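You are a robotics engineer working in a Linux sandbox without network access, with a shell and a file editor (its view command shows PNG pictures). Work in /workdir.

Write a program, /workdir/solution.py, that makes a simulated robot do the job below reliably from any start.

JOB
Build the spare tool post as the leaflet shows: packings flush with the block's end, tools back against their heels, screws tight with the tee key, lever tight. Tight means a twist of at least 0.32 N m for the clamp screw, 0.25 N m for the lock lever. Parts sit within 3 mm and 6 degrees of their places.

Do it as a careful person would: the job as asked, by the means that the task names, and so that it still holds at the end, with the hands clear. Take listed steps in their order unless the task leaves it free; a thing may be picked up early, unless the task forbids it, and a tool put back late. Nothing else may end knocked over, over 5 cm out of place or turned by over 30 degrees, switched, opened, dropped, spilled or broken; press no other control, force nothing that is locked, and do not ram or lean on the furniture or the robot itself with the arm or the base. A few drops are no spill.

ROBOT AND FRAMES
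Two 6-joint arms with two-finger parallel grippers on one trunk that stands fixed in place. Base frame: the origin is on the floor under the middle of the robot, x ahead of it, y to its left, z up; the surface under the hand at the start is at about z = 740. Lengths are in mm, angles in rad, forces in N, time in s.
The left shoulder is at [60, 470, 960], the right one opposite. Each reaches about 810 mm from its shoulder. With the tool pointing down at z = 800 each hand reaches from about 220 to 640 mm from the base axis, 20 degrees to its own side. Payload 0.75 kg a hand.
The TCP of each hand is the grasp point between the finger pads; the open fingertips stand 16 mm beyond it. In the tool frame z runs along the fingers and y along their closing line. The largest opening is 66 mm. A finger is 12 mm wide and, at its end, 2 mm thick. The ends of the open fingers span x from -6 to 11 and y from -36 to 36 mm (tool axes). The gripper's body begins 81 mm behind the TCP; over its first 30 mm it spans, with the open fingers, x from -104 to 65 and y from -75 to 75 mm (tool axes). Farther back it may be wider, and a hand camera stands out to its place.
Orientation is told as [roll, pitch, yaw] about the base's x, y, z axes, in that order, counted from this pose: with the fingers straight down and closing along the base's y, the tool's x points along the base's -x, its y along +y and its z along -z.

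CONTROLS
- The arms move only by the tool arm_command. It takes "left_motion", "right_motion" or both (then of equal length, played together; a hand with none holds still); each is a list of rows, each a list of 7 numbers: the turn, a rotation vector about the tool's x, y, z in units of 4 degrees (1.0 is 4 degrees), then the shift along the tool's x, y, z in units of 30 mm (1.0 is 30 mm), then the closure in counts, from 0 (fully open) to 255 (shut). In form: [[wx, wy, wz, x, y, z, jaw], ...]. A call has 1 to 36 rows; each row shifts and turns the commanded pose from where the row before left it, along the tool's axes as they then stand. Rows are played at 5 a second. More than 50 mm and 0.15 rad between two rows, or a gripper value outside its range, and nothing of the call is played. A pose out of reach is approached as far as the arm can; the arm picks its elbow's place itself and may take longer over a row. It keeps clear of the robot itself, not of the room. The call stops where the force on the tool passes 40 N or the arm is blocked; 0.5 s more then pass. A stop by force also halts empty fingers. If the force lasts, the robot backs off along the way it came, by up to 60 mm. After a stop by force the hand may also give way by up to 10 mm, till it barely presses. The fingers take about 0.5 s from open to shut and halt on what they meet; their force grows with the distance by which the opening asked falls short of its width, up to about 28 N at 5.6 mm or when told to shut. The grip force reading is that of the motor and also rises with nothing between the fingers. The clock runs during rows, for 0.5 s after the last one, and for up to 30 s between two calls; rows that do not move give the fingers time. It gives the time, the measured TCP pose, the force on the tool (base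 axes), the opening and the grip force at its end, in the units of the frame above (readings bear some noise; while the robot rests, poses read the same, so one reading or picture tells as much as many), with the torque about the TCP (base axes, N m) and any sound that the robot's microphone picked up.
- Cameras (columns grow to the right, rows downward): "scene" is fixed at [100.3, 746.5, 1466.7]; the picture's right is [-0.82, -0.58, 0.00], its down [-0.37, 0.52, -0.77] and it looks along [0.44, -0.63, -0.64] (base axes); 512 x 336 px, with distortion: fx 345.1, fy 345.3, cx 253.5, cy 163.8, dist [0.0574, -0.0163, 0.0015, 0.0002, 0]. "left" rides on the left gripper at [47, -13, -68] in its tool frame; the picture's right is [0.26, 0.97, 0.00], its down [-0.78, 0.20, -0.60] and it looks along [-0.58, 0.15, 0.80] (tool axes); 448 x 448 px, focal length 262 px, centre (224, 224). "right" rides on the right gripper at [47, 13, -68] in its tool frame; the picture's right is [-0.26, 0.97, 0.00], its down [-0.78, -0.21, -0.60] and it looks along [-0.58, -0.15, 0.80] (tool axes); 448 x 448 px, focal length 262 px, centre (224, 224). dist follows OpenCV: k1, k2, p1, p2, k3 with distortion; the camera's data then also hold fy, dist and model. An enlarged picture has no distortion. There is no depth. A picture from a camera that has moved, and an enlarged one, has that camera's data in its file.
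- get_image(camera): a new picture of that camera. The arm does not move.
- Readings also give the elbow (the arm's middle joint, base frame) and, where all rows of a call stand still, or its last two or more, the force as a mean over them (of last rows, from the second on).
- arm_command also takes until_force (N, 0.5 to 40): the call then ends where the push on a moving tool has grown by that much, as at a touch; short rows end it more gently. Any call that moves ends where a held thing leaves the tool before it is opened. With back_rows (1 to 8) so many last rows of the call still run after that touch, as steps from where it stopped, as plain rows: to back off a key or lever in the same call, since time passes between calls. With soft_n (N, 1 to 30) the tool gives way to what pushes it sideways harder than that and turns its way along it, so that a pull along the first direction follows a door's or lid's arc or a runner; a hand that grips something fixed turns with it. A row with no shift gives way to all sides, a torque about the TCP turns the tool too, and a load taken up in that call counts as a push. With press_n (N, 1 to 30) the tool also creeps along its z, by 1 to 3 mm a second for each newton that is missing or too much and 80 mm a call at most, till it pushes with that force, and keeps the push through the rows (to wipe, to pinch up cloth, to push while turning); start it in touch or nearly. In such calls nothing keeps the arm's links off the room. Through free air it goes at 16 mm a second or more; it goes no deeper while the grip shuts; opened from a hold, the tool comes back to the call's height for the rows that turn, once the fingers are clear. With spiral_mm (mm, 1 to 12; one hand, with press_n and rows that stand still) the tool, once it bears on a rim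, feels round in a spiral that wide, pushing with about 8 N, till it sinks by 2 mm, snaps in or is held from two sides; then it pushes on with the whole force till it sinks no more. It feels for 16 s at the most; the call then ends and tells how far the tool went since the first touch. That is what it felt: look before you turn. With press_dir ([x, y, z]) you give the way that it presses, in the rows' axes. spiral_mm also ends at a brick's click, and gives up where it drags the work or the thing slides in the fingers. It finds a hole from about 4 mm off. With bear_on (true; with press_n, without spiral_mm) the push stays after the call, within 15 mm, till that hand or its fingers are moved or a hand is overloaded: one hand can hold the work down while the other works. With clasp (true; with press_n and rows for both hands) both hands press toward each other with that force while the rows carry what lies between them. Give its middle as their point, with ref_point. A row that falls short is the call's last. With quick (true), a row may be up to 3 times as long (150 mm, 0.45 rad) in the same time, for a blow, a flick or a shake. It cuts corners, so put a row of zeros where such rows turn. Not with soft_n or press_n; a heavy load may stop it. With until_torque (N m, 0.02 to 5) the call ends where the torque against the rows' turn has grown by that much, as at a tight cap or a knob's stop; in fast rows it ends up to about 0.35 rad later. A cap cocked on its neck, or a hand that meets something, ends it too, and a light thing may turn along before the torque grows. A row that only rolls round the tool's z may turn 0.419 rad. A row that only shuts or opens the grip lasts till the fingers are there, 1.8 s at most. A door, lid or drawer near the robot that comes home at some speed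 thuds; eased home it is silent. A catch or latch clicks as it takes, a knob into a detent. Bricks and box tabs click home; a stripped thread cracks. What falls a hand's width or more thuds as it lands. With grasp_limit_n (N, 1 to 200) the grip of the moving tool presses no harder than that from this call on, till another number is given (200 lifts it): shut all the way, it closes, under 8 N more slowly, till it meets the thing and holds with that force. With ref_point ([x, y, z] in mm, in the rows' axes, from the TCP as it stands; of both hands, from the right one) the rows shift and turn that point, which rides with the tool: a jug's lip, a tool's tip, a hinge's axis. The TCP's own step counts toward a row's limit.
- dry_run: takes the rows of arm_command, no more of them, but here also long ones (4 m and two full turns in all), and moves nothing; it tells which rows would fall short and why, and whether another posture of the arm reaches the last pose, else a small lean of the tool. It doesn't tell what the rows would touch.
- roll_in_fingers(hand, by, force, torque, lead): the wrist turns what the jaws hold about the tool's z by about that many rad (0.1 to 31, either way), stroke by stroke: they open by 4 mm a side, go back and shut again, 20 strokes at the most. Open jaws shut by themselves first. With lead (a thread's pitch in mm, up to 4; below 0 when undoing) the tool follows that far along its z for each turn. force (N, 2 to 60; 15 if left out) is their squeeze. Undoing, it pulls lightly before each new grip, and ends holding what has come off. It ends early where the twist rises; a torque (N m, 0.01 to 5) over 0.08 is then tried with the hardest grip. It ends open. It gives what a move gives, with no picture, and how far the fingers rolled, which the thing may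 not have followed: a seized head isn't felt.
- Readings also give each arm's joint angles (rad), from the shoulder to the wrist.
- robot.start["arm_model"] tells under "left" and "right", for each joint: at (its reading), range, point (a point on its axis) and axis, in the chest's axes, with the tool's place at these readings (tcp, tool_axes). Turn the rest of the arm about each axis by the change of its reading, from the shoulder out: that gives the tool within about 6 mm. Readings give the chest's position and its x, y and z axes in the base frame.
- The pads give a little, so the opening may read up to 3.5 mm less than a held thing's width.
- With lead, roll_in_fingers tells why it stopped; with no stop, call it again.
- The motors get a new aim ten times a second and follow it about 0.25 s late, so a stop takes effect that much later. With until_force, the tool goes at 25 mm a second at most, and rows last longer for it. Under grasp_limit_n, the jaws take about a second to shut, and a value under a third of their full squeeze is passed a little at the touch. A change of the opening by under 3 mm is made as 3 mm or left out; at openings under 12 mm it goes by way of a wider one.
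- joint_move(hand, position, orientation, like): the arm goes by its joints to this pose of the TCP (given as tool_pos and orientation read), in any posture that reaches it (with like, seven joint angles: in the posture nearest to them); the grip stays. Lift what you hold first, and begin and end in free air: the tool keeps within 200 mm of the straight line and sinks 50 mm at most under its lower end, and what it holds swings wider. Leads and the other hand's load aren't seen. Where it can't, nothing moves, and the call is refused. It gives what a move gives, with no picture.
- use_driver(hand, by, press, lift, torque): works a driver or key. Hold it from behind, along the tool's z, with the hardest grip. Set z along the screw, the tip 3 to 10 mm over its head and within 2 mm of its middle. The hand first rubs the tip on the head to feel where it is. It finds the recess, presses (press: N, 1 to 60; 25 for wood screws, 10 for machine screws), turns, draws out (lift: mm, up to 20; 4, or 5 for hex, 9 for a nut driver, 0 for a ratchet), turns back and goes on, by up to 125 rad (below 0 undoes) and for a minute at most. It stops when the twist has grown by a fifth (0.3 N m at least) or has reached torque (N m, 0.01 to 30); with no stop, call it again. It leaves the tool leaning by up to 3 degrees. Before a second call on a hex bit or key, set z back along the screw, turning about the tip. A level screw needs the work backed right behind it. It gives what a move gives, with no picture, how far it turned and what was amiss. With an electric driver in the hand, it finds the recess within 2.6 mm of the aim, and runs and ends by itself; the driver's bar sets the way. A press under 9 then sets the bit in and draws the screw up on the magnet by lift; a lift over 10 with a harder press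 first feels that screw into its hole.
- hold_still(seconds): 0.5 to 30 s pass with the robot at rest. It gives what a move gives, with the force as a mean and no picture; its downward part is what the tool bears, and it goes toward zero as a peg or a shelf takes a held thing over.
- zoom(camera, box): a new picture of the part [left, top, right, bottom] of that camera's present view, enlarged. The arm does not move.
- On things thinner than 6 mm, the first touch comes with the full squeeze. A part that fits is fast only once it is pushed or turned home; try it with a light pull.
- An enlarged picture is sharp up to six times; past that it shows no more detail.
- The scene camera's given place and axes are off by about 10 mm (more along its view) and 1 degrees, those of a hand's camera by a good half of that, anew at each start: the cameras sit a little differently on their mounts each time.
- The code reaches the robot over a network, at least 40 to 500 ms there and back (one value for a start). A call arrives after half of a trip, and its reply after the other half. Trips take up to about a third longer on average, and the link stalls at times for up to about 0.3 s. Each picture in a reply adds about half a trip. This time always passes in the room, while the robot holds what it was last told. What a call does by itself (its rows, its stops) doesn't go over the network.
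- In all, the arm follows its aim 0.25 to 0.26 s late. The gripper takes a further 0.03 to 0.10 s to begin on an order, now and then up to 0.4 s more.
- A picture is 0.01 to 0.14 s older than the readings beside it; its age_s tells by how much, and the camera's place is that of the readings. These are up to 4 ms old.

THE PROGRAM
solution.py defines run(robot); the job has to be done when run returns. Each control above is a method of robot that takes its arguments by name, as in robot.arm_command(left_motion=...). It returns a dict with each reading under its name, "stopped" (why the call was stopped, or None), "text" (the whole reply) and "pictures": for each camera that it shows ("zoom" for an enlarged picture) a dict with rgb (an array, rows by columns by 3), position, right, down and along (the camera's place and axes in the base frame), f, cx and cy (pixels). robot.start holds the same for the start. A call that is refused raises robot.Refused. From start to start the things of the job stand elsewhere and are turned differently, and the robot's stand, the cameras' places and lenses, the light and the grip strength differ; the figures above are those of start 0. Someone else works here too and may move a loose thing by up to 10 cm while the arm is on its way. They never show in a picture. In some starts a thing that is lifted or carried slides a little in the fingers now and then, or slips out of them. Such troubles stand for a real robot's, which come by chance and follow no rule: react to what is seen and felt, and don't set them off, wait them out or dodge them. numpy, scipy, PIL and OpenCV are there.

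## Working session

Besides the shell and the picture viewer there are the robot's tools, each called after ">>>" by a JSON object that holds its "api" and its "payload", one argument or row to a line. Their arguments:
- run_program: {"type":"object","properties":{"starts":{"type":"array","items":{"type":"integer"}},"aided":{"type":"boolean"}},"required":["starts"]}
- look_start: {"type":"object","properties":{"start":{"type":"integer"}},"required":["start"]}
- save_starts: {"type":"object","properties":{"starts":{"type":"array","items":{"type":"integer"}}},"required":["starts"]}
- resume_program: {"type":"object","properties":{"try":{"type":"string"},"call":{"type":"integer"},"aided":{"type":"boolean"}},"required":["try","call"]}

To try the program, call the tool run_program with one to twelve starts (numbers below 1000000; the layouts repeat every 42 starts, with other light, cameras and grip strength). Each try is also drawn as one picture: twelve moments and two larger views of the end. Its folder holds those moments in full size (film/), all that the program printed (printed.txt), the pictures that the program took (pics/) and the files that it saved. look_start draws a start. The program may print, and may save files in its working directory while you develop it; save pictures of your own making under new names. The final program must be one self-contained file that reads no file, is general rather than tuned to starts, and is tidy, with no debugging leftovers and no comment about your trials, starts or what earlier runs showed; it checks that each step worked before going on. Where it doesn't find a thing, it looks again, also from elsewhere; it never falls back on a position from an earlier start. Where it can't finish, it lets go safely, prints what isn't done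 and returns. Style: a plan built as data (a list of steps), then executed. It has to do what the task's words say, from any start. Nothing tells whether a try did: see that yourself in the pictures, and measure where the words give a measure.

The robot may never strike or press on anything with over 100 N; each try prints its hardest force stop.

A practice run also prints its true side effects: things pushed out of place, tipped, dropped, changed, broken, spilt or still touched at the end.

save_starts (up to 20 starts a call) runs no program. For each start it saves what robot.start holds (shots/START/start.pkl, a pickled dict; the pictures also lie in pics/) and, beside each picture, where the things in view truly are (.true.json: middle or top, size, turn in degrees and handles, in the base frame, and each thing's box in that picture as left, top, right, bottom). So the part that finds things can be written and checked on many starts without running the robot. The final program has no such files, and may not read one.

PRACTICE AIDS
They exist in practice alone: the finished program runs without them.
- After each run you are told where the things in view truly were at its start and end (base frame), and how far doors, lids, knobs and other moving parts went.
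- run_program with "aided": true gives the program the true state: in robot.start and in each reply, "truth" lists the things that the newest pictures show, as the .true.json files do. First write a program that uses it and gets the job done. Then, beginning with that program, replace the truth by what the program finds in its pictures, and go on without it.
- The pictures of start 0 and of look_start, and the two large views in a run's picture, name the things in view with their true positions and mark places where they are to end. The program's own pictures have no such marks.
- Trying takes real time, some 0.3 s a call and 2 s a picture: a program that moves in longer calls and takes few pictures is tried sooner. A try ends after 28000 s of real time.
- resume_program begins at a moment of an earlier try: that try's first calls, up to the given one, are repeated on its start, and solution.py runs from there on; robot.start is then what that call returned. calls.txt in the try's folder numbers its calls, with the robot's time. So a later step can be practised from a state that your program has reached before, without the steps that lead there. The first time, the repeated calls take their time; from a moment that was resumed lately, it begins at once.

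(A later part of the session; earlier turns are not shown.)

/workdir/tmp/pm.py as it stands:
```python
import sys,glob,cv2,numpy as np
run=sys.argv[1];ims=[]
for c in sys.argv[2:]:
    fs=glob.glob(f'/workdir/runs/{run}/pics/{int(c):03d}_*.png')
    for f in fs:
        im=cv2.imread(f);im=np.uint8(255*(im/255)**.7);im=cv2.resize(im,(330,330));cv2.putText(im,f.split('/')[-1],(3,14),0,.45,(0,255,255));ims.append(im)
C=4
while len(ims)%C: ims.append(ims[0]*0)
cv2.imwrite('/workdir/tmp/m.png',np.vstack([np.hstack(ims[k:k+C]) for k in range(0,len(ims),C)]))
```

View /workdir/runs/075_start222/film.png

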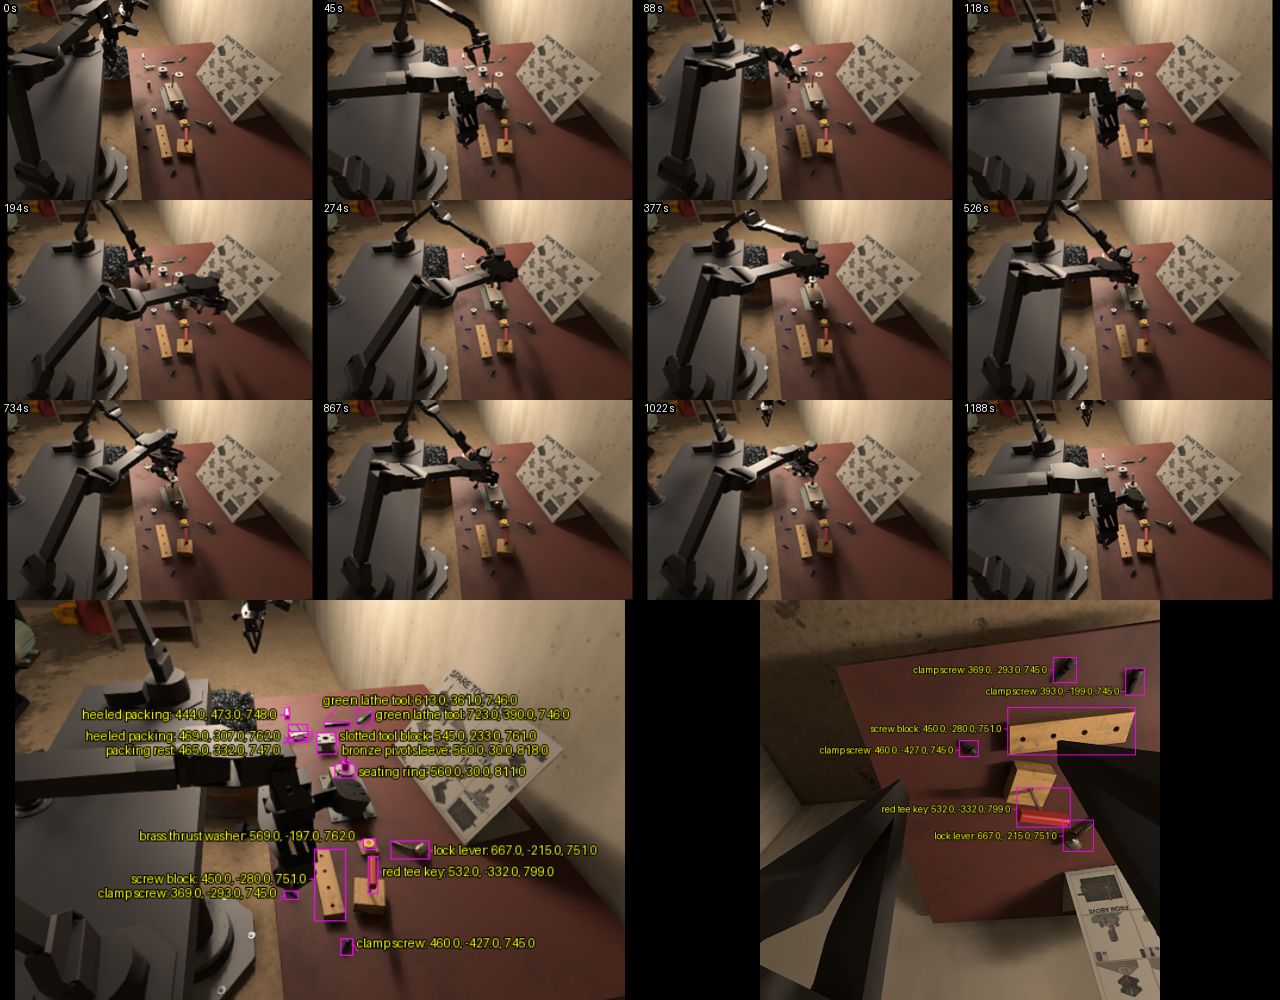

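```bash
cd /workdir && cat src/9_turn.py
```

```text
# ---------------------------------------------------------------- screws

AJAR = 20


def start_thread(cell, kind, number, base, hole, lead_in, rub=0.0):
    """Stands a screw or the lever in the plain mouth of its thread, and gives it a part of a turn.

    Where the mouth is too short to see that by, the part is rubbed round so wide, and tried with a light pull.
    """
    mouth, angles = base.pose @ at(*hole - lead_in * Z), np.arange(5) * 12 * DEG

    def by_its_head(part):
        stance = Stance(cell, part, mouth, [at(z=16), *swept(mouth, angles[1:3])], turns(36))
        stance.costs[..., stance.widths < 10] = np.inf
        return [stance]

    def over(height):
        return base.pose @ at(*hole + height * Z) @ turn

    def free(U):
        near = arm.leeway(U) > -0.04 and abs(arm.joints(U) - arm.q).max() < 1.5
        return near and room(gripper_shape(round(arm.width + SPARE)), U, cell.obstacles()) > 0.8

    def depth():
        gauge(cell, arm, thing, base)
        say('   in', G(thing.pose, over(0)), tr(kind, thing.middle, 40), FT(arm)[0])
        return -apply(inv(over(0)), thing.pose[:3, 3])[2]

    def has_caught():
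        arm.glide(at(z=10) @ arm.pose, step=2, free=False)
        return depth() > 0

    arm, T = fetch(cell, locate(cell, kind), by_its_head)
    thing, turn, pressed = arm.held, pose(inv(base.pose) @ T), -lead_in - 2 - 2 * rub
    cell.travel(arm, over(16) @ inv(thing.in_hand))
    for _ in range(8):
        gauge(cell, arm, thing, base)
        off = gap(over(3), thing.pose)
        say('   over', off[:3] / DEG, off[3:])
        bring(cell, arm, over(3))
        if length(off[3:5]) > 2.5 or length(off[:3]) > 3 * DEG:
            continue
        for height in (-2, -lead_in - 1):
            arm.glide(over(height) @ inv(thing.in_hand), step=2, free=False)
            arm.settle(over(height) @ inv(thing.in_hand), thing.in_hand[:3, 3], 0.8, 1.6, tries=2, free=False)
        if rub:
            arm.glide(*[at(*aside) @ over(pressed) @ inv(thing.in_hand) for aside in (*rub * circle(8), 0 * X)], free=False)
        if rub or depth() > 0.55 * lead_in:
            way = [over(pressed) @ rz(-angle) @ inv(thing.in_hand) for angle in angles]
            if can_bring(cell, arm, over(pressed)):
                arm.glide(way[0], *itertools.takewhile(free, way[1:]), free=False)
            if not rub or has_caught():
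                thing.mounted, cell.fitted[kind, number] = True, thing
                let_go(arm, 20)
                thing.pose = pose(levelled(thing.pose), over(-lead_in)[:3, 3])
                gauge(cell, arm, thing, base)
                say('   started', G(thing.pose, over(0)), tr(kind, thing.middle, 40))
                return
            if free(over(pressed) @ rz(angles[1]) @ inv(thing.in_hand)):
                turn = turn @ rz(angles[1])
        bring(cell, arm, over(5))
    raise Trouble(f'the {kind} does not go onto its thread')


def plan_strokes(cell, screw, head, sinking):
    """The arm, the tool pose at the start of the best stroke of the wrist round a head, and that stroke's angle."""
    rolls, points, best = np.arange(-160, 161, 10) * DEG, cell.obstacles(screw), (0, None)
    points = points[(length(points - head) < 190) & (points[:, 2] > head[2] - 22)]
    for tilt, arm, swing in itertools.product(np.arange(5, 46, 5) * DEG, cell.arms, np.arange(-60, 61, 20) * DEG):
        T, worth = at(*head) @ tool_axes(arm.azimuth(head) + swing, tilt) @ at(z=-12.5), 1 - tilt / 2
        if 0.1 * worth < best[0] or arm.leeway(T) < 0.05 or arm.joints(T)[2] < 0.85:
            continue
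        rolled = T @ np.array([rz(roll) for roll in rolls])
        fine = (arm.leeway(rolled) > 0.05) & (abs(rolled[:, 2, 1]) < 0.58)
        for z in (-sinking, 0):
            fine[fine] = [room(gripper_shape(AJAR), at(z=z) @ U, points) > 2.8 for U in rolled[fine]]
        turned = np.unwrap(heading(rolled[:, :3, 1].T))
        for first, span in itertools.product(range(len(rolls)), range(2, 15)):
            gain = (turned[first] - turned[min(first + span, len(rolls) - 1)]) / (span + 12) * worth
            if gain > best[0] and first + span < len(rolls) and fine[first:first + span + 1].all():
                best = gain, (arm, rolled[first], rolls[span] - rolls[0])
    if best[1] is None:
        raise Trouble('no hand can turn the screw')
    return best[1]


def twirl(cell, screw, head, sinking, more):
    """Turns a head with strokes of the wrist while it sinks by so much, and on for some more mm of thread."""
    arm, T, span = plan_strokes(cell, screw, head, sinking)
    say('   strokes', arm.side, round(180 - lean(T) / DEG), round(span / DEG), arm.joints(T))
    cell.travel(arm, T @ rz(span / 2) @ at(z=-40), AJAR)
    arm.glide(T @ rz(span / 2) @ at(z=-8), step=8)
    arm.settle(T @ rz(span / 2), 12.5 * Z, 0.7, 1.0)
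    arm.roll(-span / 2)
    arm.send()
    for sunk in np.arange(0, sinking + more, 0.75 * span * PITCH / (2 * np.pi)):
        start = at(z=-min(sunk, sinking)) @ T
        arm.settle(start, 12.5 * Z, 0.9, 1.0, tries=2)
        for opening, angle in ((0, span), (AJAR, -span)):
            arm.set_jaw(opening)
            arm.queue(arm.command)
            arm.roll(angle)
        try:
            arm.send(grasp_limit_n=8)
        except Slip:
            arm.grip(AJAR)
            arm.glide(start)
    arm.glide(arm.pose @ at(z=-40), free=False)
    return arm


def run_down(cell, screw, hole):
    """Turns a screw with the fingers until it stands on the tool."""
    block, last = cell.block, False
    for _ in range(10):
        left = apply(inv(block.pose), screw.pose[:3, 3])[2] - hole[2] + SCREW_TRAVEL
        say('   ran', round(left, 2), tr('screw', screw.middle), parts())
        if last and left < 0.45:
            return
        last = left < 2
        sinking = max(left, 0) if last else 0.58 * left
        head = apply(block.pose, hole + (27 - SCREW_TRAVEL + max(left, 0)) * Z)
        arm = twirl(cell, screw, head, sinking, 0.6 * last)
        gauge(cell, arm, screw, block, [screw.pose @ at(z=-sinking * k) for k in (0.5, 1)])
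    raise Trouble('the screw does not run down')


# ---------------------------------------------------------------- the key

SOCKET = Shape().line(*3.53 * circle(6), 3.53 * X)
HEAD_TOP = (30 - SCREW_TRAVEL) * Z
SEARCH = np.concatenate([[0 * X], circle(6), 1.7 * circle(12)[1::2], 2 * circle(6), 2.8 * circle(18)])
SCREW_TWIST, PRIED, BACKLASH = 0.9, 2.0, 12 * DEG


def find_socket(cell, number):
    """Notes how the hexagon in a screw's head is turned in the block, by a look from above."""
    block, hole = cell.block, SCREW_HOLES[number]
    top = apply(block.pose, hole + HEAD_TOP)
    for arm in cell.arms:
        if arm.held:
            cell.travel(arm, cell.home(arm))
    arm, earlier = cell.nearest_arm(top), []
    for swing in (0, 0.6, -0.6, 0.3, -0.3):
        if cell.look_from_above(arm, top, 170, swing):
            view = cell.view(arm, np.concatenate([apply(block.pose, block.shape.corners), [top]]), 1.0)
            view.target = top
            anchor(cell, [view], cell.slide)
            if remeasure(cell, [view], block):
                anchor(cell, [view], block)
            view.blockers = view.hands + [(cell.slide.shape, cell.slide.pose)]
            starts = [view.slid(SOCKET, block.pose @ at(*hole + HEAD_TOP) @ rz(a * DEG), 12) for a in range(0, 60, 5)]
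            fit = max((refine(SOCKET, T, belief((0.1, 0.1, 5), 0.5), [view], (5, 3, 2, 1.3, 1)) for T in starts),
                      key=lambda f: f.score)
            say('   socket', round(fit.score, 2), fit.points, P(inv(block.pose) @ fit.pose), ktr(top))
            yaw = heading((inv(block.pose) @ fit.pose)[:3, 0])
            if fit.score > 0.55 and fit.points >= 9:
                if fit.score > 0.77 or any(abs(wrap(yaw - other, 60 * DEG)) < 6 * DEG for other in earlier):
                    cell.sockets[number] = yaw
                    return
                earlier.append(yaw)
    raise Trouble('the socket of the screw is not seen')


def swing(arm, place, G):
    """The widest range of yaws through which an arm can turn the upright key with the grasp G."""
    T = at(*place) @ np.array(turns(72) * 2) @ G
    q = inverse(arm.side, T)
    fine = (arm.leeway(T) > 0.02) & (abs(q - np.roll(q, 1, 0)).max(1) < 0.5)
    runs = np.array(list(itertools.accumulate(fine, lambda n, f: (n + 1) * f, initial=0)))
    return (runs.argmax() - np.array([runs.max(), 1])) * 5 * DEG


def key_in_hand(cell, costs):
    """Gets the key into a hand, and passes it on until it is held well, by the costs for each arm and grasp."""
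    if arm := next((arm for arm in cell.arms if arm.held), None):
        firsts = np.full(costs.shape, np.inf)
        firsts[cell.arms.index(arm), arm.grasp] = 0
        _, passes = plan_relay(cell, arm.held, firsts, costs)
    else:
        key = locate(cell, 'key')
        cell.key_yaw = heading(key.pose[:3, 0]) if cell.key_yaw is None else cell.key_yaw
        start = Stance(cell, key, key.pose, symmetries=turns(1))
        first, passes = plan_relay(cell, key, start.verified(), costs)
        arm = take(cell, start, *first)
    for T, g in passes:
        say('   pass', arm.side, P(T), grasps('key')[1][g], P(grasps('key')[0][g]))
        arm = hand_over(cell, arm, T, g)
    return arm


def turning_costs(cell):
    """Costs for the arms and the grasps on the key's bar, by how far they turn it over all the screws."""
    (G, widths, _), heads = grasps('key'), apply(cell.slide.pose, np.add(SCREW_HOLES, HEAD_TOP + 3 * Z))
    spans = np.zeros((2, len(G)))
    for (a, arm), g in itertools.product(enumerate(cell.arms), np.flatnonzero(widths == 14)):
        spans[a, g] = min(np.ptp(swing(arm, head, G[g])) for head in heads)
    say('   spans', spans.max(1) / DEG)
    return np.where(spans >= min(spans.max(), 84 * DEG), 30 / np.clip(spans, 0.1, 2.0), np.inf)


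def sink(cell, arm, aim, offsets, wiggle, depth):
    """Tries the key's tip in a hole at aim() and all round it; returns the pose from which it sank by so much."""
    for offset in offsets:
        T, grasp = at(*offset) @ aim(), inv(arm.held.in_hand)
        bring(cell, arm, at(z=2.5) @ T, sideways=0.4)
        say('   over', gap(arm.pose @ arm.held.in_hand, T)[3:])
        way, push = [T @ grasp], (depth + 4.2) * arm.yielding(arm.held.in_hand[:3, 3])
        for U in (T @ rz(turn * DEG) for turn in wiggle):
            if arm.leeway(U @ grasp) > -0.04:
                arm.glide(*way, nudge(U, push) @ grasp, step=1.5, free=False)
                say('   peck', offset, G(arm.pose @ arm.held.in_hand, T))
                if (arm.pose @ arm.held.in_hand)[2, 3] < T[2, 3] - depth:
                    return U
                way = []
        draw_out(arm, T @ rz(-6 * DEG), 12 * DEG)


def draw_out(arm, T, easing):
    """Lifts the key out of a socket at T, turning it back so that it comes free."""
    for low, high in ((0, easing), (easing + 6 * DEG, 0), (-6 * DEG, easing)):
        way = [at(z=z) @ T @ rz(turn) for z, turn in ((-3, low), (3, (low + high) / 2), (10, high), (10, easing / 2))]
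        arm.glide(*[U @ inv(arm.held.in_hand) for U in way], step=3, turn=0.05, free=False)
        arm.check_hold()
        if (arm.pose @ arm.held.in_hand)[2, 3] > T[2, 3] + 5:
            return
        say('   stuck', G(arm.pose @ arm.held.in_hand, T))
    raise Trouble('the key sticks in the socket')


def wrench(arm, T, span):
    """Turns the key on from T in small steps, until its twist pries the fingers; tells how far it has come to that."""
    slack, angle, effort = arm.opening, 0.0, 0.0
    while angle < span and effort < 1:
        angle = min(span, angle + (2 if effort > 0.45 else 6) * DEG)
        arm.glide(T @ rz(-angle) @ inv(arm.held.in_hand), free=False)
        effort = max((arm.opening - slack) / PRIED, arm.reply[arm.side + '_ft_torque'][2] / SCREW_TWIST)
        say('      wrench', round(angle / DEG), *FT(arm), arm.opening)
    return effort


def tighten(cell, number):
    """Turns a screw with the key, which is set in anew after each stroke, until the twist is there."""
    block, head = cell.block, SCREW_HOLES[number] + HEAD_TOP

    def aim():
        gauge(cell, arm, key, block)
        say('   ', G(key.pose, block.pose @ place), ktr(key.pose[:3, 3]))
        return block.pose @ place

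    def yaw_of(T):
        return heading((inv(block.pose) @ T)[:3, 0])

    for _ in range(8):
        if number not in cell.sockets:
            find_socket(cell, number)
        arm = key_in_hand(cell, turning_costs(cell))
        key = arm.held
        low, high = swing(arm, apply(block.pose, head), inv(key.in_hand)) - heading(block.pose[:3, 0])
        if high - low < 67 * DEG and length(gap(inv(key.in_hand), grasps('key')[0][arm.grasp])[:3]) > 2.5 * DEG:
            stow_key(cell)
            continue
        high = min(high, (low + high) / 2 + 55 * DEG)
        place = at(*head) @ rz(high - (high - cell.sockets.pop(number)) % (60 * DEG))
        cell.travel(arm, at(z=10) @ block.pose @ place @ inv(key.in_hand))
        T = sink(cell, arm, aim, 1.2 * SEARCH[:13], (0, 7, -7, 15), 2.8)
        if T is None:
            continue
        span = wrap(yaw_of(T) - low - np.pi / 2) + np.pi / 2
        cell.make_room(arm, [arm.joints(T @ rz(-a) @ inv(key.in_hand)) for a in np.linspace(0, span, 8)])
        effort = wrench(arm, at(z=-7) @ T, span)
        say('   stroke', round(span / DEG), round((high - low) / DEG), round(effort, 2))
        eased = T @ rz(heading((inv(T) @ arm.pose @ key.in_hand)[:3, 0]) + 8 * DEG * min(effort, 1))
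        draw_out(arm, eased, BACKLASH)
        if effort >= (1 if high - low > 84 * DEG else 0.58):
            return
        if effort > 0.3:
            cell.sockets[number] = yaw_of(eased) + BACKLASH
    raise Trouble('the screw does not get tight')


def look_past_key(cell, arm, stand, home):
    """Measures the key's block with the camera of the hand that holds the key, from near the key's place."""
    key, points = arm.held, cell.obstacles()
    rim = apply(stand.pose, stand.shape.edges(300 * Z, 8)[0])
    shifts = [at(*far * way + up * Z) for far in (40, 70, 100) for way in circle(12) for up in (45, 80, 130)]
    worth = [(arm.sight(T, rim).mean() - length(shift[:3, 3]) / 500, T) for shift in shifts
             if arm.leeway(T := shift @ home @ inv(key.in_hand)) > 0.03 and arm.clearance(T, arm.opening, points) > 9]
    cell.travel(arm, max(worth, key=lambda option: option[0])[1])
    view = cell.view(arm)
    find_in_hand(arm, [cell.aimed(view, key)])
    guess = cell.aimed(view, stand).slid(stand.shape, stand.pose, 20, level=True)
    if not remeasure(cell, [view], stand, [guess]):
        raise Trouble('the block of the key is not where it was')
    say('   stand', max(w for w, _ in worth), P(stand.pose), P(guess), P(arm.held.pose), ktr())


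def stow_key(cell):
    """Stands the key in its block, turned as it was."""
    stand = locate(cell, 'key block')
    key = next((arm.held for arm in cell.arms if arm.held), None) or locate(cell, 'key')

    def home():
        return at(*apply(stand.pose, 6 * Z)) @ rz(cell.key_yaw)

    def mouth():
        with contextlib.suppress(Unreachable):
            gauge(cell, arm, key, stand)
        say('   ', G(key.pose, at(z=28) @ home()), ktr())
        return at(z=28) @ home()

    arm = key_in_hand(cell, Stance(cell, key, home(), [at(z=15), at(z=45)], turns(1)).verified())
    key = arm.held
    look_past_key(cell, arm, stand, home())
    cell.travel(arm, at(z=38) @ home() @ inv(key.in_hand))
    T = sink(cell, arm, mouth, 1.7 * SEARCH, (0, 6, 0), 6.5)
    if T is None:
        raise Trouble('the key does not go into its block')
    arm.glide(at(z=-28) @ T @ inv(key.in_hand), step=4, free=False)
    say('   down', G(arm.pose @ arm.held.in_hand, home()))
    if (arm.pose @ key.in_hand)[2, 3] > home()[2, 3] + 10:
        raise Trouble('the key does not go down in its block')
    let_go(arm)
    if not cell.inspect(key) or length(key.middle - apply(home(), key.shape.middle)) > 18:
        raise Trouble('the key does not stand in its block')


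def square_block(cell):
    """Turns the block, which the key has swung against its pin, back to the middle of its play."""
    block = cell.block
    examine(cell, cell.fitted['tool', 0], block)
    for tries_left in reversed(range(4)):
        before, yaw = block.pose, heading((inv(cell.slide.pose) @ block.pose)[:3, 0])
        say('   yaw', yaw / DEG, parts())
        if abs(yaw) < (2 if tries_left else 5) * DEG:
            return
        arm = shift(cell, block, *swept(block.pose, [1.2 * yaw]))
        block.pose = before
        cell.move(block, before @ rz(-yaw))
        gauge(cell, arm, block, cell.slide, [before])
    raise Trouble('the block does not stand square')


# ---------------------------------------------------------------- the lever

LEVER_PITCH, LEVER_LEAD_IN, LEVER_SEAT = 1.5, 4.0, 83.6
LEVER_TWIST, LEVER_PRIED, LEVER_LAG = 0.85, 3.0, 16.0


def crank(cell, lever, count):
    """Pushes the handle round with the shut fingers, for so many turns at most; tells whether it has resisted."""
    here = inv(cell.slide.pose) @ lever.pose
    first, height = heading(here[:3, 0]) + 55 * DEG, here[2, 3]

    def pin(axes, angle):
        sunk = max(LEVER_SEAT, height - LEVER_PITCH * angle / (2 * np.pi))
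        return at(*apply(cell.slide.pose @ rz(first - angle), (48, 0, sunk + 34.5))) @ axes @ at(-2, 0, 2)

    azimuths = {arm: arm.azimuth(cell.slide.pose[:3, 3]) for arm in cell.arms}
    options = [(arm, tool_axes(azimuths[arm], tilt * DEG), tilt) for arm in cell.arms for tilt in range(5, 60, 5)]
    cost, arm, axes = min(((strain(arm, [pin(axes, a) for a in np.arange(12) * 30 * DEG]) + tilt / 12, arm, axes)
                           for arm, axes, tilt in options), key=lambda option: option[0])
    if cost == np.inf:
        raise Trouble('no hand can push the lever round')
    cell.travel(arm, pin(axes, 0) @ at(z=-45), 0)
    angles = np.arange(0, 2 * np.pi * count + 55 * DEG, 9 * DEG)
    cell.make_room(arm, [arm.joints(pin(axes, a)) for a in angles[:40:2]])
    arm.glide(pin(axes, 0), step=8)
    quick = 1 + 2 * max(0, int(20 * (height - LEVER_SEAT - 1.3) / LEVER_PITCH))
    for way in [angles[:quick:2], *angles[quick:, None]]:
        arm.follow([arm.joints(pin(axes, a)) for a in way], free=False)
        lag = gap(pin(axes, way[-1]), arm.pose)[3:]
        say('      crank', round(way[-1] / DEG), lag)
        if resisted := length(lag) > 12 or length(lag) * length(arm.reply[arm.side + '_contact_force'][:2]) > 70:
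            break
    arm.glide(arm.pose @ at(z=-50), free=False)
    sunk = max(LEVER_SEAT, height - LEVER_PITCH * way[-1] / (2 * np.pi))
    lever.pose = cell.slide.pose @ at(z=sunk) @ rz(first - way[-1])
    gauge(cell, arm, lever, cell.slide, [lever.pose @ turn for turn in turns(18)] + [lever.pose @ at(z=height - sunk)])
    say('   cranked', P(inv(cell.slide.pose) @ lever.pose), tr('lever', lever.middle, 60))
    return resisted


def run_lever_down(cell, lever):
    resisted = False
    for _ in range(6):
        left = apply(inv(cell.slide.pose), lever.pose[:3, 3])[2] - LEVER_SEAT
        if left < (1.6 if resisted else 0.7):
            return
        resisted = crank(cell, lever, (left + 0.4) / LEVER_PITCH)
    raise Trouble('the lever does not run down')


def pull_lever(cell, lever):
    """Takes the handle and pulls it round; tells whether it has resisted so that it pries the fingers or holds the arm."""
    by_handle = np.where((grasps('lever')[0] @ at(*TIP))[:, 0, 3] > 38, 0, np.inf)
    stances = {span: Stance(cell, lever, lever.pose, swept(lever.pose, np.linspace(0, span * DEG, 5)))
               for span in (96, 72, 48, 24)}
    span = min(stances, key=lambda span: (stances[span].costs + by_handle).min() + 400 / span)
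    a, g = stances[span].best(by_handle)
    arm, angle, effort = cell.arms[a], 0, 0.0
    close_on(cell, arm, lever, lever.pose, g)
    T, slack = lever.pose, arm.opening
    cell.make_room(arm, [arm.joints(motion @ arm.pose) for motion in stances[span].way])
    while angle < span and effort < 1:
        angle += 4 if effort > 0.3 else 8
        goal = T @ rz(-angle * DEG) @ inv(lever.in_hand)
        arm.glide(goal, free=False)
        lag, felt = length(gap(goal, arm.pose)[3:5]), arm.twist_about(T[:3, 3])
        effort = max((arm.opening - slack) / LEVER_PRIED, lag / LEVER_LAG, min(felt / LEVER_TWIST, lag / 3.5))
        say('      pull', angle, round(effort, 2), round(felt, 2), G(goal, arm.pose), *FT(arm), arm.opening)
    let_go(arm)
    lever.pose = T @ rz(-angle * DEG)
    gauge(cell, arm, lever, cell.slide, [lever.pose @ rz(back * DEG) for back in range(10, angle + 10, 10)])
    say('   pulled', P(inv(cell.slide.pose) @ lever.pose), tr('lever', lever.middle, 60))
    return effort >= 1
```

```bash
cd /workdir && ls runs/075_start222/pics/*.png | sed 's/.*\///' | sort -n | awk -F_ '$1>120' | tr '\n' ' '; echo; awk '$2>240' runs/075_start222/calls.txt | awk '{printf "%s:%d:%s ", $1,$2,substr($4,1,1)}' | cut -c1-4500; cat src/3_parts.py | sed -n 1,160p
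```

```text
132_zoom.png 133_zoom.png 137_zoom.png 138_zoom.png 141_zoom.png 144_zoom.png 146_zoom.png 158_zoom.png 165_zoom.png 167_zoom.png 169_zoom.png 179_zoom.png 180_zoom.png 192_zoom.png 193_zoom.png 202_zoom.png 203_zoom.png 211_zoom.png 212_zoom.png 218_zoom.png 219_zoom.png 231_zoom.png 232_zoom.png 234_zoom.png 246_zoom.png 247_zoom.png 253_zoom.png 254_zoom.png 263_zoom.png 264_zoom.png 269_zoom.png 270_zoom.png 278_zoom.png 279_zoom.png 282_zoom.png 292_zoom.png 293_zoom.png 300_zoom.png 301_zoom.png 311_zoom.png 312_zoom.png 319_zoom.png 320_zoom.png 327_zoom.png 328_zoom.png 331_zoom.png 344_zoom.png 345_zoom.png 351_zoom.png 353_zoom.png 363_zoom.png 364_zoom.png 371_zoom.png 372_zoom.png 374_zoom.png 384_zoom.png 385_zoom.png 394_zoom.png 395_zoom.png 402_zoom.png 403_zoom.png 409_zoom.png 410_zoom.png 412_zoom.png 424_zoom.png 425_zoom.png 433_zoom.png 434_zoom.png 443_zoom.png 444_zoom.png 449_zoom.png 450_zoom.png 457_zoom.png 458_zoom.png 461_zoom.png 472_zoom.png 473_zoom.png 481_zoom.png 482_zoom.png 488_zoom.png 489_zoom.png 495_zoom.png 496_zoom.png 498_zoom.png 509_zoom.png 510_zoom.png 522_zoom.png 523_zoom.png 531_zoom.png 532_zoom.png 537_zoom.png 538_zoom.png 546_zoom.png 547_zoom.png 549_zoom.png 562_zoom.png 563_zoom.png 575_zoom.png 576_zoom.png 582_zoom.png 583_zoom.png 589_zoom.png 590_zoom.png 592_zoom.png 601_zoom.png 602_zoom.png 610_zoom.png 611_zoom.png 618_zoom.png 619_zoom.png 624_zoom.png 625_zoom.png 
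106:241:a 107:241:z 108:241:z 109:243:a 110:246:a 111:246:z 112:246:z 113:254:a 114:255:j 115:255:z 116:259:a 117:259:z 118:268:a 119:268:z 120:269:a 121:272:a 122:273:a 123:275:a 124:277:a 125:278:a 126:280:a 127:288:a 128:293:a 129:293:z 130:295:a 131:297:a 132:298:a 133:301:a 134:304:a 135:304:z 136:308:a 137:308:z 138:317:a 139:317:z 140:318:a 141:320:a 142:322:a 143:324:a 144:325:a 145:328:a 146:333:a 147:336:a 148:336:z 149:336:z 150:338:a 151:339:a 152:341:a 153:342:a 154:344:a 155:346:a 156:348:a 157:351:a 158:353:a 159:355:a 160:355:z 161:355:z 162:357:a 163:359:a 164:360:a 165:362:a 166:363:a 167:366:a 168:370:a 169:370:z 170:371:z 171:373:a 172:375:a 173:376:a 174:378:a 175:380:a 176:381:a 177:381:z 178:381:z 179:383:a 180:385:a 181:386:a 182:389:a 183:394:a 184:394:z 185:394:z 186:397:a 187:398:j 188:399:a 189:402:a 190:403:a 191:407:a 192:412:a 193:416:a 194:420:a 195:421:z 196:421:z 197:432:a 198:432:z 199:433:a 200:435:a 201:437:a 202:439:a 203:440:a 204:442:a 205:446:a 206:447:a 207:448:j 208:450:a 209:450:z 210:450:z 211:452:a 212:455:a 213:457:a 214:459:a 215:461:a 216:461:z 217:461:z 218:463:a 219:464:a 220:466:a 221:469:a 222:473:a 223:475:a 224:477:a 225:477:z 226:478:z 227:486:a 228:487:a 229:488:a 230:491:a 231:491:z 232:491:z 233:492:a 234:493:a 235:500:a 236:504:a 237:508:a 238:513:a 239:513:z 240:513:z 241:526:a 242:526:z 243:527:a 244:530:a 245:531:a 246:533:a 247:535:a 248:537:a 249:541:a 250:542:a 251:545:a 252:545:z 253:545:z 254:547:a 255:549:a 256:551:a 257:553:a 258:556:a 259:556:z 260:556:z 261:557:a 262:559:a 263:561:a 264:562:a 265:564:a 266:567:a 267:571:a 268:573:a 269:575:a 270:575:z 271:575:z 272:583:a 273:585:a 274:586:a 275:589:a 276:592:a 277:592:z 278:592:z 279:593:a 280:594:a 281:601:a 282:605:a 283:610:a 284:614:a 285:614:z 286:614:z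 287:627:a 288:627:z 289:628:a 290:631:a 291:632:a 292:634:a 293:635:a 294:637:a 295:638:a 296:640:a 297:644:a 298:646:a 299:646:j 300:649:a 301:649:z 302:649:z 303:650:a 304:653:a 305:655:a 306:657:a 307:660:a 308:660:z 309:660:z 310:662:a 311:663:a 312:665:a 313:667:a 314:668:a 315:671:a 316:675:a 317:677:a 318:680:a 319:680:z 320:680:z 321:688:a 322:689:a 323:691:a 324:693:a 325:696:a 326:696:z 327:696:z 328:701:a 329:701:z 330:703:a 331:705:a 332:707:a 333:708:a 334:709:a 335:712:a 336:716:a 337:717:a 338:720:a 339:720:z 340:720:z 341:722:a 342:723:a 343:725:a 344:727:a 345:729:a 346:731:a 347:734:a 348:734:z 349:734:z 350:736:a 351:737:a 352:740:a 353:744:a 354:746:a 355:749:a 356:749:z 357:749:z 358:757:a 359:758:a 360:760:a 361:762:a 362:765:a 363:765:z 364:765:z 365:772:a 366:772:z 367:773:a 368:776:a 369:777:a 370:779:a 371:781:a 372:782:a 373:786:a 374:788:a 375:789:j 376:791:a 377:791:z 378:791:z 379:793:a 380:795:a 381:796:a 382:799:a 383:801:a 384:803:a 385:805:a 386:805:z 387:805:z 388:807:a 389:808:a 390:810:a 391:811:a 392:814:a 393:816:a 394:819:a 395:819:z 396:819:z 397:827:a 398:829:a 399:830:a 400:833:a 401:833:z 402:833:z 403:834:a 404:835:a 405:841:a 406:846:a 407:850:a 408:855:a 409:855:z 410:855:z 411:867:a 412:867:z 413:868:a 414:870:a 415:872:a 416:873:a 417:875:a 418:876:a 419:878:a 420:882:a 421:884:a 422:886:a 423:887:z 424:887:z 425:888:a 426:890:a 427:891:a 428:894:a 429:896:a 430:898:a 431:901:a 432:901:z 433:901:z 434:902:a 435:905:a 436:908:a 437:910:a 438:912:a 439:912:z 440:912:z 441:920:a 442:921:a 443:923:a 444:925:a 445:926:z 446:926:z 447:931:a 448:931:z 449:932:a 450:934:a 451:936:a 452:938:a 453:939:a 454:941:a 455:945:a 456:950:a 457:951:a 458:956:a 459:956:z 460:956:z 461:958:a 462:959:a 463:961:a 464:963:a 465:964:a 466:966:a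 467:968:a 468:970:a 469:972:a 470:975:a 471:975:z 472:975:z 473:977:a 474:978:a 475:980:a 476:983:a 477:985:a 478:987:a 479:989:a 480:989:z 481:989:z 482:997:a 483:999:a 484:1000:a 485:1003:a 486:1003:z 487:1003:z 488:1004:a 489:1005:a 490:1012:a 491:1016:a 492:1021:a 493:1025:a 494:1026:z 495:1026:z 496:1034:a 497:1034:z 498:1036:a 499:1038:a 500:1039:a 501:1041:a 502:1043:a 503:1044:a 504:1047:a 505:1051:a 506:1056:a 507:1057:a 508:1058:j 509:1062:a 510:1062:z 511:1063:z 512:1064:a 513:1066:a 514:1068:a 515:1069:a 516:1071:a 517:1072:a 518:1075:a 519:1077:a 520:1079:a 521:1082:a 522:1082:z 523:1082:z 524:1084:a 525:1085:a 526:1088:a 527:1091:a 528:1093:a 529:1093:z 530:1093:z 531:1101:a 532:1103:a 533:1104:a 534:1107:a 535:1110:a 536:1110:z 537:1110:z 538:1115:a 539:1115:z 540:1116:a 541:1119:a 542:1120:a 543:1122:a 544:1124:a 545:1128:a 546:1130:a 547:1132:a 548:1132:z 549:1

# ---------------------------------------------------------------- the things of the job

STUD_TOP = 96.7
SLIDE_HEIGHT = 53.6
PIN = np.array([-19.0, 0, 0])
PACKING_PLACES = [rz(turn) @ at(-13, 21.3, 9.7) for turn in (0, np.pi)]
ON_PACKING = at(16, 0, 5)
HANDLE = at(10, 0, 21.5) @ ry(-19 * DEG)
SCREW_HOLES = [np.array([x, y, 42.0]) for x in (-14.1, 14.1) for y in (21.3, -21.3)]
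PITCH, LEAD_IN, SCREW_TRAVEL = 1.25, 6.6, 14.5
BORED = 'sleeve', 'ring', 'block', 'collar', 'washer'


def slide_shape():
    s = Shape().box((-36, -108, -25), (36, 42, 0)).box((-29, -116.3, -46.1), (29, 47.4, -25))
    s.box((-62.2, -130.4, -SLIDE_HEIGHT), (62.2, 62.2, -46.1))
    s.rod((0, 0, 0), (0, 0, STUD_TOP - 0.8), 4.76, rims=[0]).rim((0, 0, STUD_TOP), 4)
    s.rod(PIN, PIN + 14 * Z, 3, rims=[0]).rim(PIN + 15 * Z, 2.3)
    s.rod((0, -118.8, -13), (0, -130.8, -13), 17).rod((0, -130.8, -13), (0, -140, -13), 24.4)
    for x, y in itertools.product((-50.3, 50.3), (50.4, -118.8)):
        s.rod((x, y, -46.1), (x, y, -40.6), 6.2)
    return s.hull(list(itertools.product((-22, 22), (-140, -166), (-35, 9))))


def block_shape():
    s = Shape().box((-26, -28, 0), (26, 28, 9.7)).box((-26, -28, 31.3), (26, 28, 42))
    s.box((-26, -14.5, 9.7), (26, 14.5, 31.3), edges='xz').rim((0, 0, 42), 10.3)
    for hole in SCREW_HOLES:
        s.rim(hole, 4.7)
    return s


def with_nose(s):
    s.prism([(35.4, 6), (48.8, 6), (45.8, 1.4), (35.4, -2.8)], 9.4, 12)
    return s.prism([(35.4, 6), (48, 6), (45, 1.2), (35.4, -5.6)], 1.9, 9.4)


def lever_shape():
    s = Shape().rod((0, 0, 0), (0, 0, 27.6), 15).rim((0, 0, 18.2), 15).rim((0, 0, 0), 6.5)
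    s.hull(np.concatenate([15 * circle(16) + 27.6 * Z, 10.5 * circle(16) + 30.9 * Z])).rim(30.9 * Z, 10.5)
    return s.rod(*apply(HANDLE, [0 * X, 62 * X]), 4.4, rims=[])


def key_shape():
    s, hexagon = Shape().rounded_box((-36, -7, 89.5), (36, 7, 106), 3.2, 'red'), 3.46 * circle(6)
    for corner in hexagon:
        s.line(corner, corner + 89.5 * Z)
    return s.line(*hexagon, hexagon[0]).hull(np.concatenate([hexagon, hexagon + 89.5 * Z]))


def screw_block_shape():
    s = Shape().box((-85, -22, 0), (85, 22, 22), 'wood')
    for x in (-66, -22, 22, 66):
        s.rim((x, 0, 22), 4.5)
    return s


SHAPES = {
    'slide': slide_shape(),
    'sleeve': Shape().rod((0, 0, 0), (0, 0, 48), 9, 'bronze').rim(48 * Z, 6.24),
    'ring': Shape().rod((0, 0, 0), (0, 0, 8), 27).rim(8 * Z, 10.3).rim(PIN + 8 * Z, 4.9),
    'block': block_shape(),
    'packing': Shape().box((-39, -6, 0), (39, 6, 5), 'brass').box((-39, -6, 5), (-32, 6, 17), 'brass'),
    'tool': with_nose(Shape().box((-48, -6, 0), (-17.5, 6, 12), 'green').box((-17.5, -6, 0), (35.4, 6, 12))),
    'screw': Shape().rod(22 * Z, 30 * Z, 6.5, 'dark').rod((0, 0, 0), 22 * Z, 3.7, 'dark', [0]).rim(30 * Z, 3.5),
    'collar': Shape().rod((0, 0, 0), (0, 0, 28), 12).rim(28 * Z, 6.4),
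    'washer': Shape().rod((0, 0, 0), (0, 0, 5), 14, 'brass').rim(5 * Z, 6.4),
    'lever': lever_shape(),
    'key': key_shape(),
    'key block': Shape().box((-32, -32, 0), (32, 32, 34), 'wood').rim(34 * Z, 4.5),
    'peg': Shape().box((-22, -22, 0), (22, 22, 11.7), 'wood').rod(11.7 * Z, 20 * Z, 8, 'wood', rims=[]),
    'screw block': screw_block_shape(),
    'rest': (Shape().box((-42, -22, 0), (42, -12.4, 14)).box((-42, 12.4, 0), (42, 22, 14))
             .box((-42, -12.4, 0), (42, 12.4, 5.4))),
    'leaflet': (Shape().box((-96, -210, 0), (96, 210, 3))
                .hull([(x + d, y, z) for x, z in ((-96, 0), (-10, 265)) for y in (-210, 210) for d in (0, 8)])),
}
PIN_HOLE = Shape().rim(PIN + 8 * Z, 4.9)
NOSE = with_nose(Shape().box((-48, -6, 0), (35.4, 6, 12), edges=''))


def resting(kind, turn, raised=0.0):
    """A way to lie on the table, with the shape's middle over the origin."""
    corners = apply(turn, SHAPES[kind].corners)
    return at(*-apply(turn, SHAPES[kind].middle)[:2], raised - corners[:, 2].min()) @ turn


UPRIGHT, QUARTER = np.eye(4), np.pi / 2
LIES = {kind: [resting(kind, *way) for way in ways] for kind, ways in {
    'leaflet': [[UPRIGHT]], 'screw block': [[UPRIGHT]], 'key block': [[UPRIGHT]], 'peg': [[UPRIGHT]],
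    'block': [[UPRIGHT], [ry(QUARTER)], [rx(QUARTER)], [rx(np.pi)]],
    'ring': [[UPRIGHT]], 'rest': [[UPRIGHT]],
    'key': [[UPRIGHT, 6], [rx(QUARTER + 2 * DEG)]],
    'tool': [[UPRIGHT], [ry(-QUARTER)]],
    'lever': [[ry(9 * DEG) @ rx(QUARTER)], [ry(9 * DEG) @ rx(-QUARTER)], [UPRIGHT], [ry(-11 * DEG) @ rx(np.pi)]],
    'packing': [[UPRIGHT], [rx(QUARTER)], [rx(-QUARTER)], [UPRIGHT, 7], [ry(0.3)], [ry(-0.3)],
                [ry(9.5 * DEG) @ rx(np.pi)], [ry(-QUARTER)]],
    'sleeve': [[UPRIGHT], [ry(QUARTER)]],
    'collar': [[UPRIGHT], [ry(QUARTER)]],
    'washer': [[UPRIGHT, 20], [UPRIGHT]],
    'screw': [[ry(83 * DEG)], [UPRIGHT, 6]],
}.items()}
ONLY_AFTER_A_FALL = {'block': (1, 2, 3), 'tool': (1,), 'lever': (3,), 'packing': (6, 7)}
COUNTS = {'packing': 2, 'tool': 2, 'screw': 4}
WEIGHTS = {'block': 5.7, 'lever': 1.7, 'ring': 1.2, 'tool': 1.0}


# ---------------------------------------------------------------- the gripper, in its tool frame

TIP = np.array([2.9, 0, 16.0])
FINGER = [[(8, 0, 16), (-2.1, 0, 16), (7.5, 2.2, 16), (-2.1, 2.2, 16),
           (17, 4.9, -30), (-18.5, 4.5, -30), (17, 21.8, -30), (-18.5, 21.8, -30)],
          [(17, 4.9, -30), (-18.5, 4.5, -30), (17, 21.8, -30), (-18.5, 21.8, -30)]
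          + list(itertools.product((29, -25), (6, 24), (-45, -55)))
          + list(itertools.product((17, -22), (6, 26), [-81]))]
FINGER_EDGES = [[(16.53, 4.95, -30), (7.98, 0, 16), (-2.11, 0, 16), (-23.67, 5.88, -45)],
                [(7.51, 2.18, 16), (16.96, 21.79, -30)],
                [(8.27, 4.95, -35), (1.26, 1.98, -1.43), (-13.58, 5.88, -45)]]
BODY = [((-28, -75, -116), (28, 75, -81)), ((-30, -30, -215), (30, 30, -116)),
        ((-104, -28, -175), (-28, 28, -98)), ((28, -27, -92), (66, 27, -62))]
HAND_BALLS = np.array([(-45, 0, -135, 75), (0, 45, -100, 45), (0, -45, -100, 45), (40, 0, -77, 40),
                       (0, 0, -50, 55), (0, 0, -5, 40)])
OPEN = 66.0


def both_fingers(corners, opening):
    return [(np.array(corners) + opening / 2 * Y) * [1, side, 1] for side in (-1, 1)]


@functools.lru_cache(None)
def finger_shape(opening):
    s = Shape()
    for piece in FINGER:
        for corners in both_fingers(piece, opening):
            s.hull(corners)
    return s


@functools.lru_cache(None)
def gripper_shape(opening):
    s = Shape()
    s.solids += finger_shape(opening).solids
    for low, high in BODY:
        s.box(low, high)
    return s


def finger_outline(opening):
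    s = Shape()
    for edge in FINGER_EDGES:
        for corners in both_fingers(edge, opening):
            s.line(*corners)
    return s


def tool_axes(azimuth, tilt=0.0, roll=0.0):
    """The fingers point down, then tilt so that they point toward the azimuth; the camera is behind them."""
    return rz(azimuth) @ ry(np.pi - tilt) @ rz(roll)
```

```bash
cd /workdir && python tmp/pm.py 075_start222 169 179 180 192 193 202 203 211 212 218 219 231 && cp tmp/m.png tmp/m1.png && python tmp/pm.py 075_start222 232 234 246 247 253 254 263 264 269 270 278 279 && cp tmp/m.png tmp/m2.png
```

```text
(no output)
```

View /workdir/tmp/m1.png

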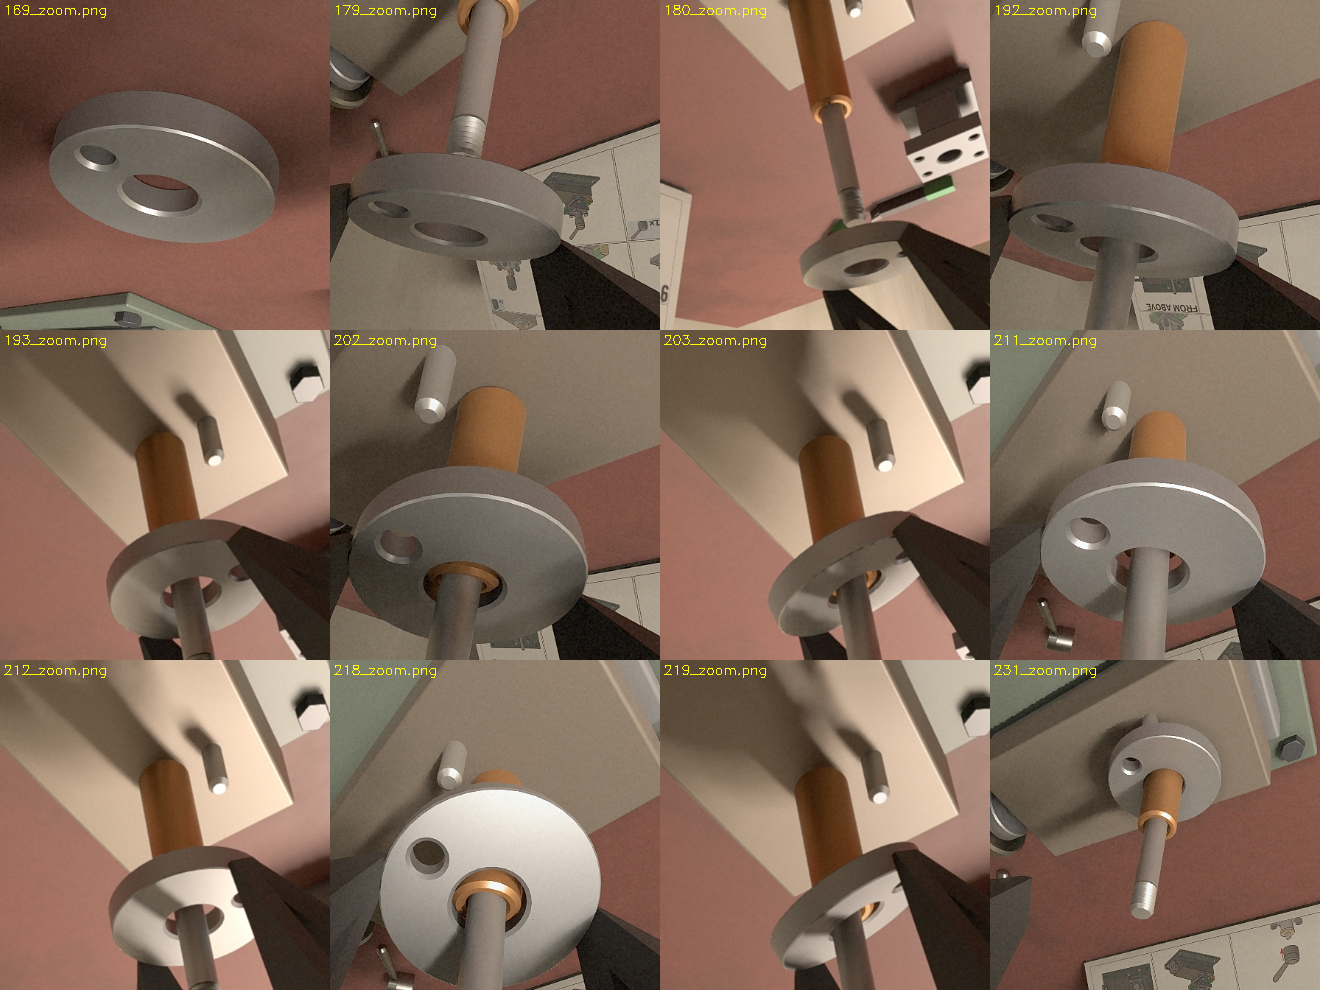

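View /workdir/tmp/m2.png

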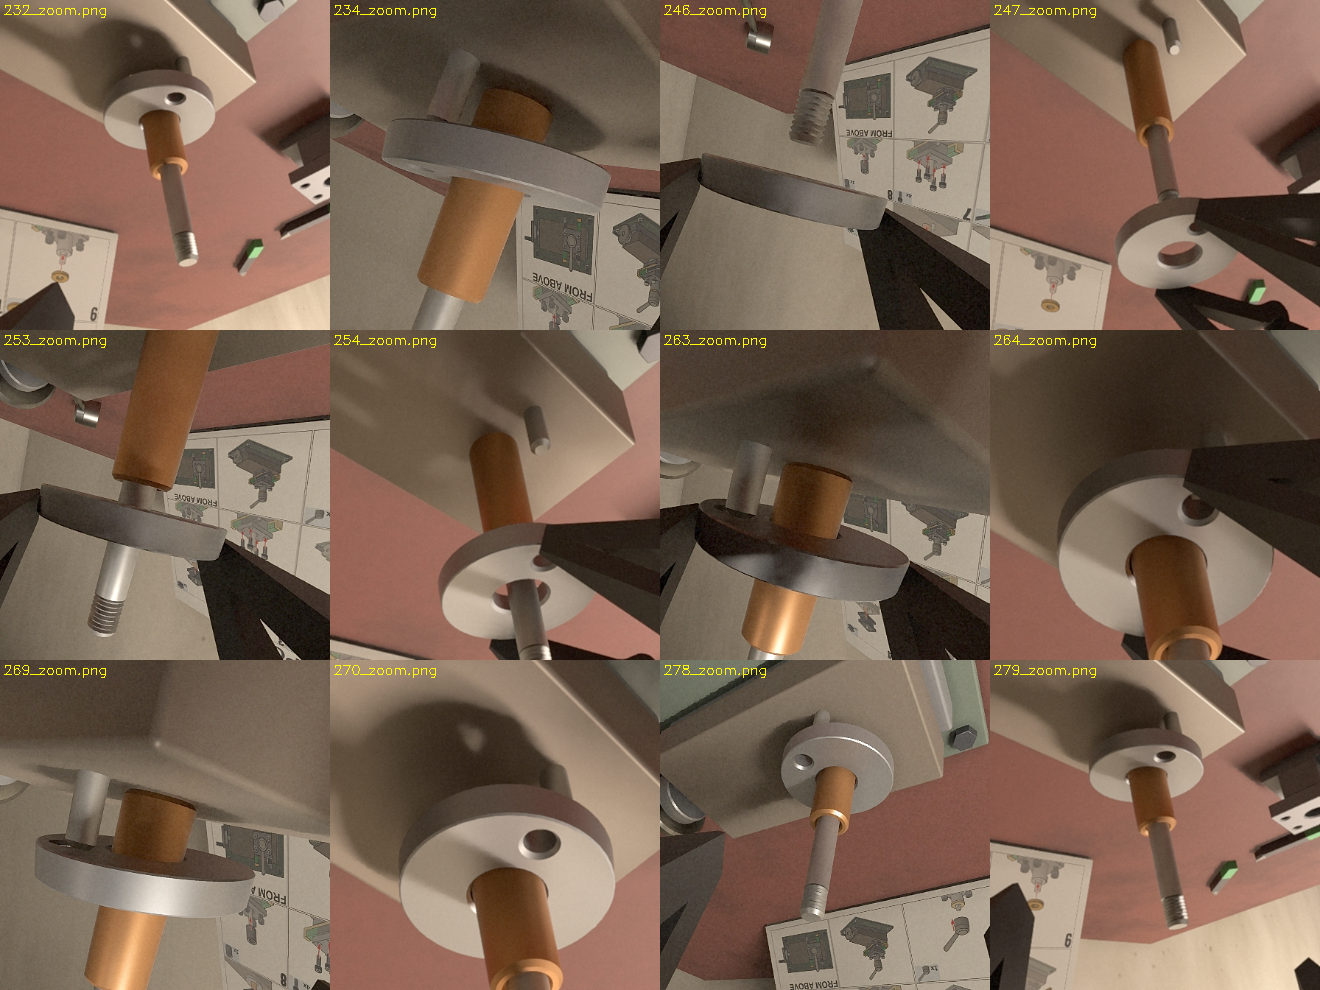

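```bash
cd /workdir && cat > tmp/pt.py <<'E'
import sys,glob,os
# map pictures to call times: pictures are in call order
run=sys.argv[1];a,b=float(sys.argv[2]),float(sys.argv[3])
calls=[l.split() for l in open(f'/workdir/runs/{run}/calls.txt')]
shots=[c for c in calls if c[3] in('zoom','get_image')]
pics=sorted(glob.glob(f'/workdir/runs/{run}/pics/*.png'),key=lambda f:int(os.path.basename(f).split('_')[0]))
pics=[p for p in pics if int(os.path.basename(p).split('_')[0])>0]
print(len(shots),len(pics),file=sys.stderr)
print(' '.join(f"{os.path.basename(p).split('_')[0]}@{float(c[1]):.0f}" for c,p in zip(shots[::-1],pics[::-1]) if a<=float(c[1])<=b).split().__reversed__().__iter__().__class__ and ' '.join(reversed([f"{os.path.basename(p).split('_')[0]}@{float(c[1]):.0f}" for c,p in zip(shots[::-1],pics[::-1]) if a<=float(c[1])<=b])))
E
python tmp/pt.py 075_start164 2440 3700; python tmp/pt.py 075_start210 2700 3300
```

```text
1057@2440 1074@2489 1075@2489 1080@2506 1081@2506 1083@2511 1084@2512 1086@2516 1088@2518 1091@2522 1093@2525 1095@2530 1097@2535 1099@2542 1108@2570 1109@2571 1121@2598 1122@2599 1134@2626 1135@2626 1148@2653 1149@2653 1158@2675 1159@2675 1166@2693 1167@2693 1179@2721 1180@2721 1192@2748 1193@2749 1205@2776 1206@2777 1219@2804 1220@2804 1232@2831 1233@2832 1240@2850 1241@2850 1253@2878 1254@2878 1268@2914 1273@2931 1274@2932 1282@2951 1283@2952 1290@2970 1291@2970 1303@2997 1304@2998 1315@3023 1316@3024 1323@3041 1324@3042 1334@3065 1335@3066 1344@3086 1345@3086 1356@3112 1357@3112 1369@3139 1370@3139 1379@3161 1380@3161 1392@3189 1393@3189 1405@3217 1406@3217 1421@3252 1425@3270 1426@3270 1437@3295 1438@3296 1458@3337 1459@3338 1480@3385 1481@3386 1503@3432 1504@3432 1516@3459 1517@3459 1526@3480 1527@3481 1537@3504 1538@3504 1550@3531 1551@3531 1563@3558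 1564@3559 1576@3586 1577@3586 1591@3615 1594@3621 1596@3628 1599@3634 1600@3635 1609@3655 1611@3659 1614@3672 1615@3672 1617@3678 1626@3698 1627@3698
1350@2784 1351@2785 1355@2797 1356@2797 1359@2800 1360@2800 1363@2811 1365@2813 1367@2816 1369@2818 1371@2823 1373@2827 1375@2838 1383@2859 1393@2882 1394@2882 1416@2933 1417@2933 1430@2959 1431@2959 1439@2979 1440@2979 1465@3030 1466@3030 1490@3084 1491@3084 1514@3130 1516@3134 1519@3149 1527@3166 1530@3172 1531@3172 1539@3192 1542@3196 1545@3205 1546@3206 1548@3214 1558@3229 1559@3230 1561@3235 1563@3239 1565@3245 1577@3273 1578@3273 1585@3294 1586@3294 1589@3299 1590@3299356 356
302 302
```

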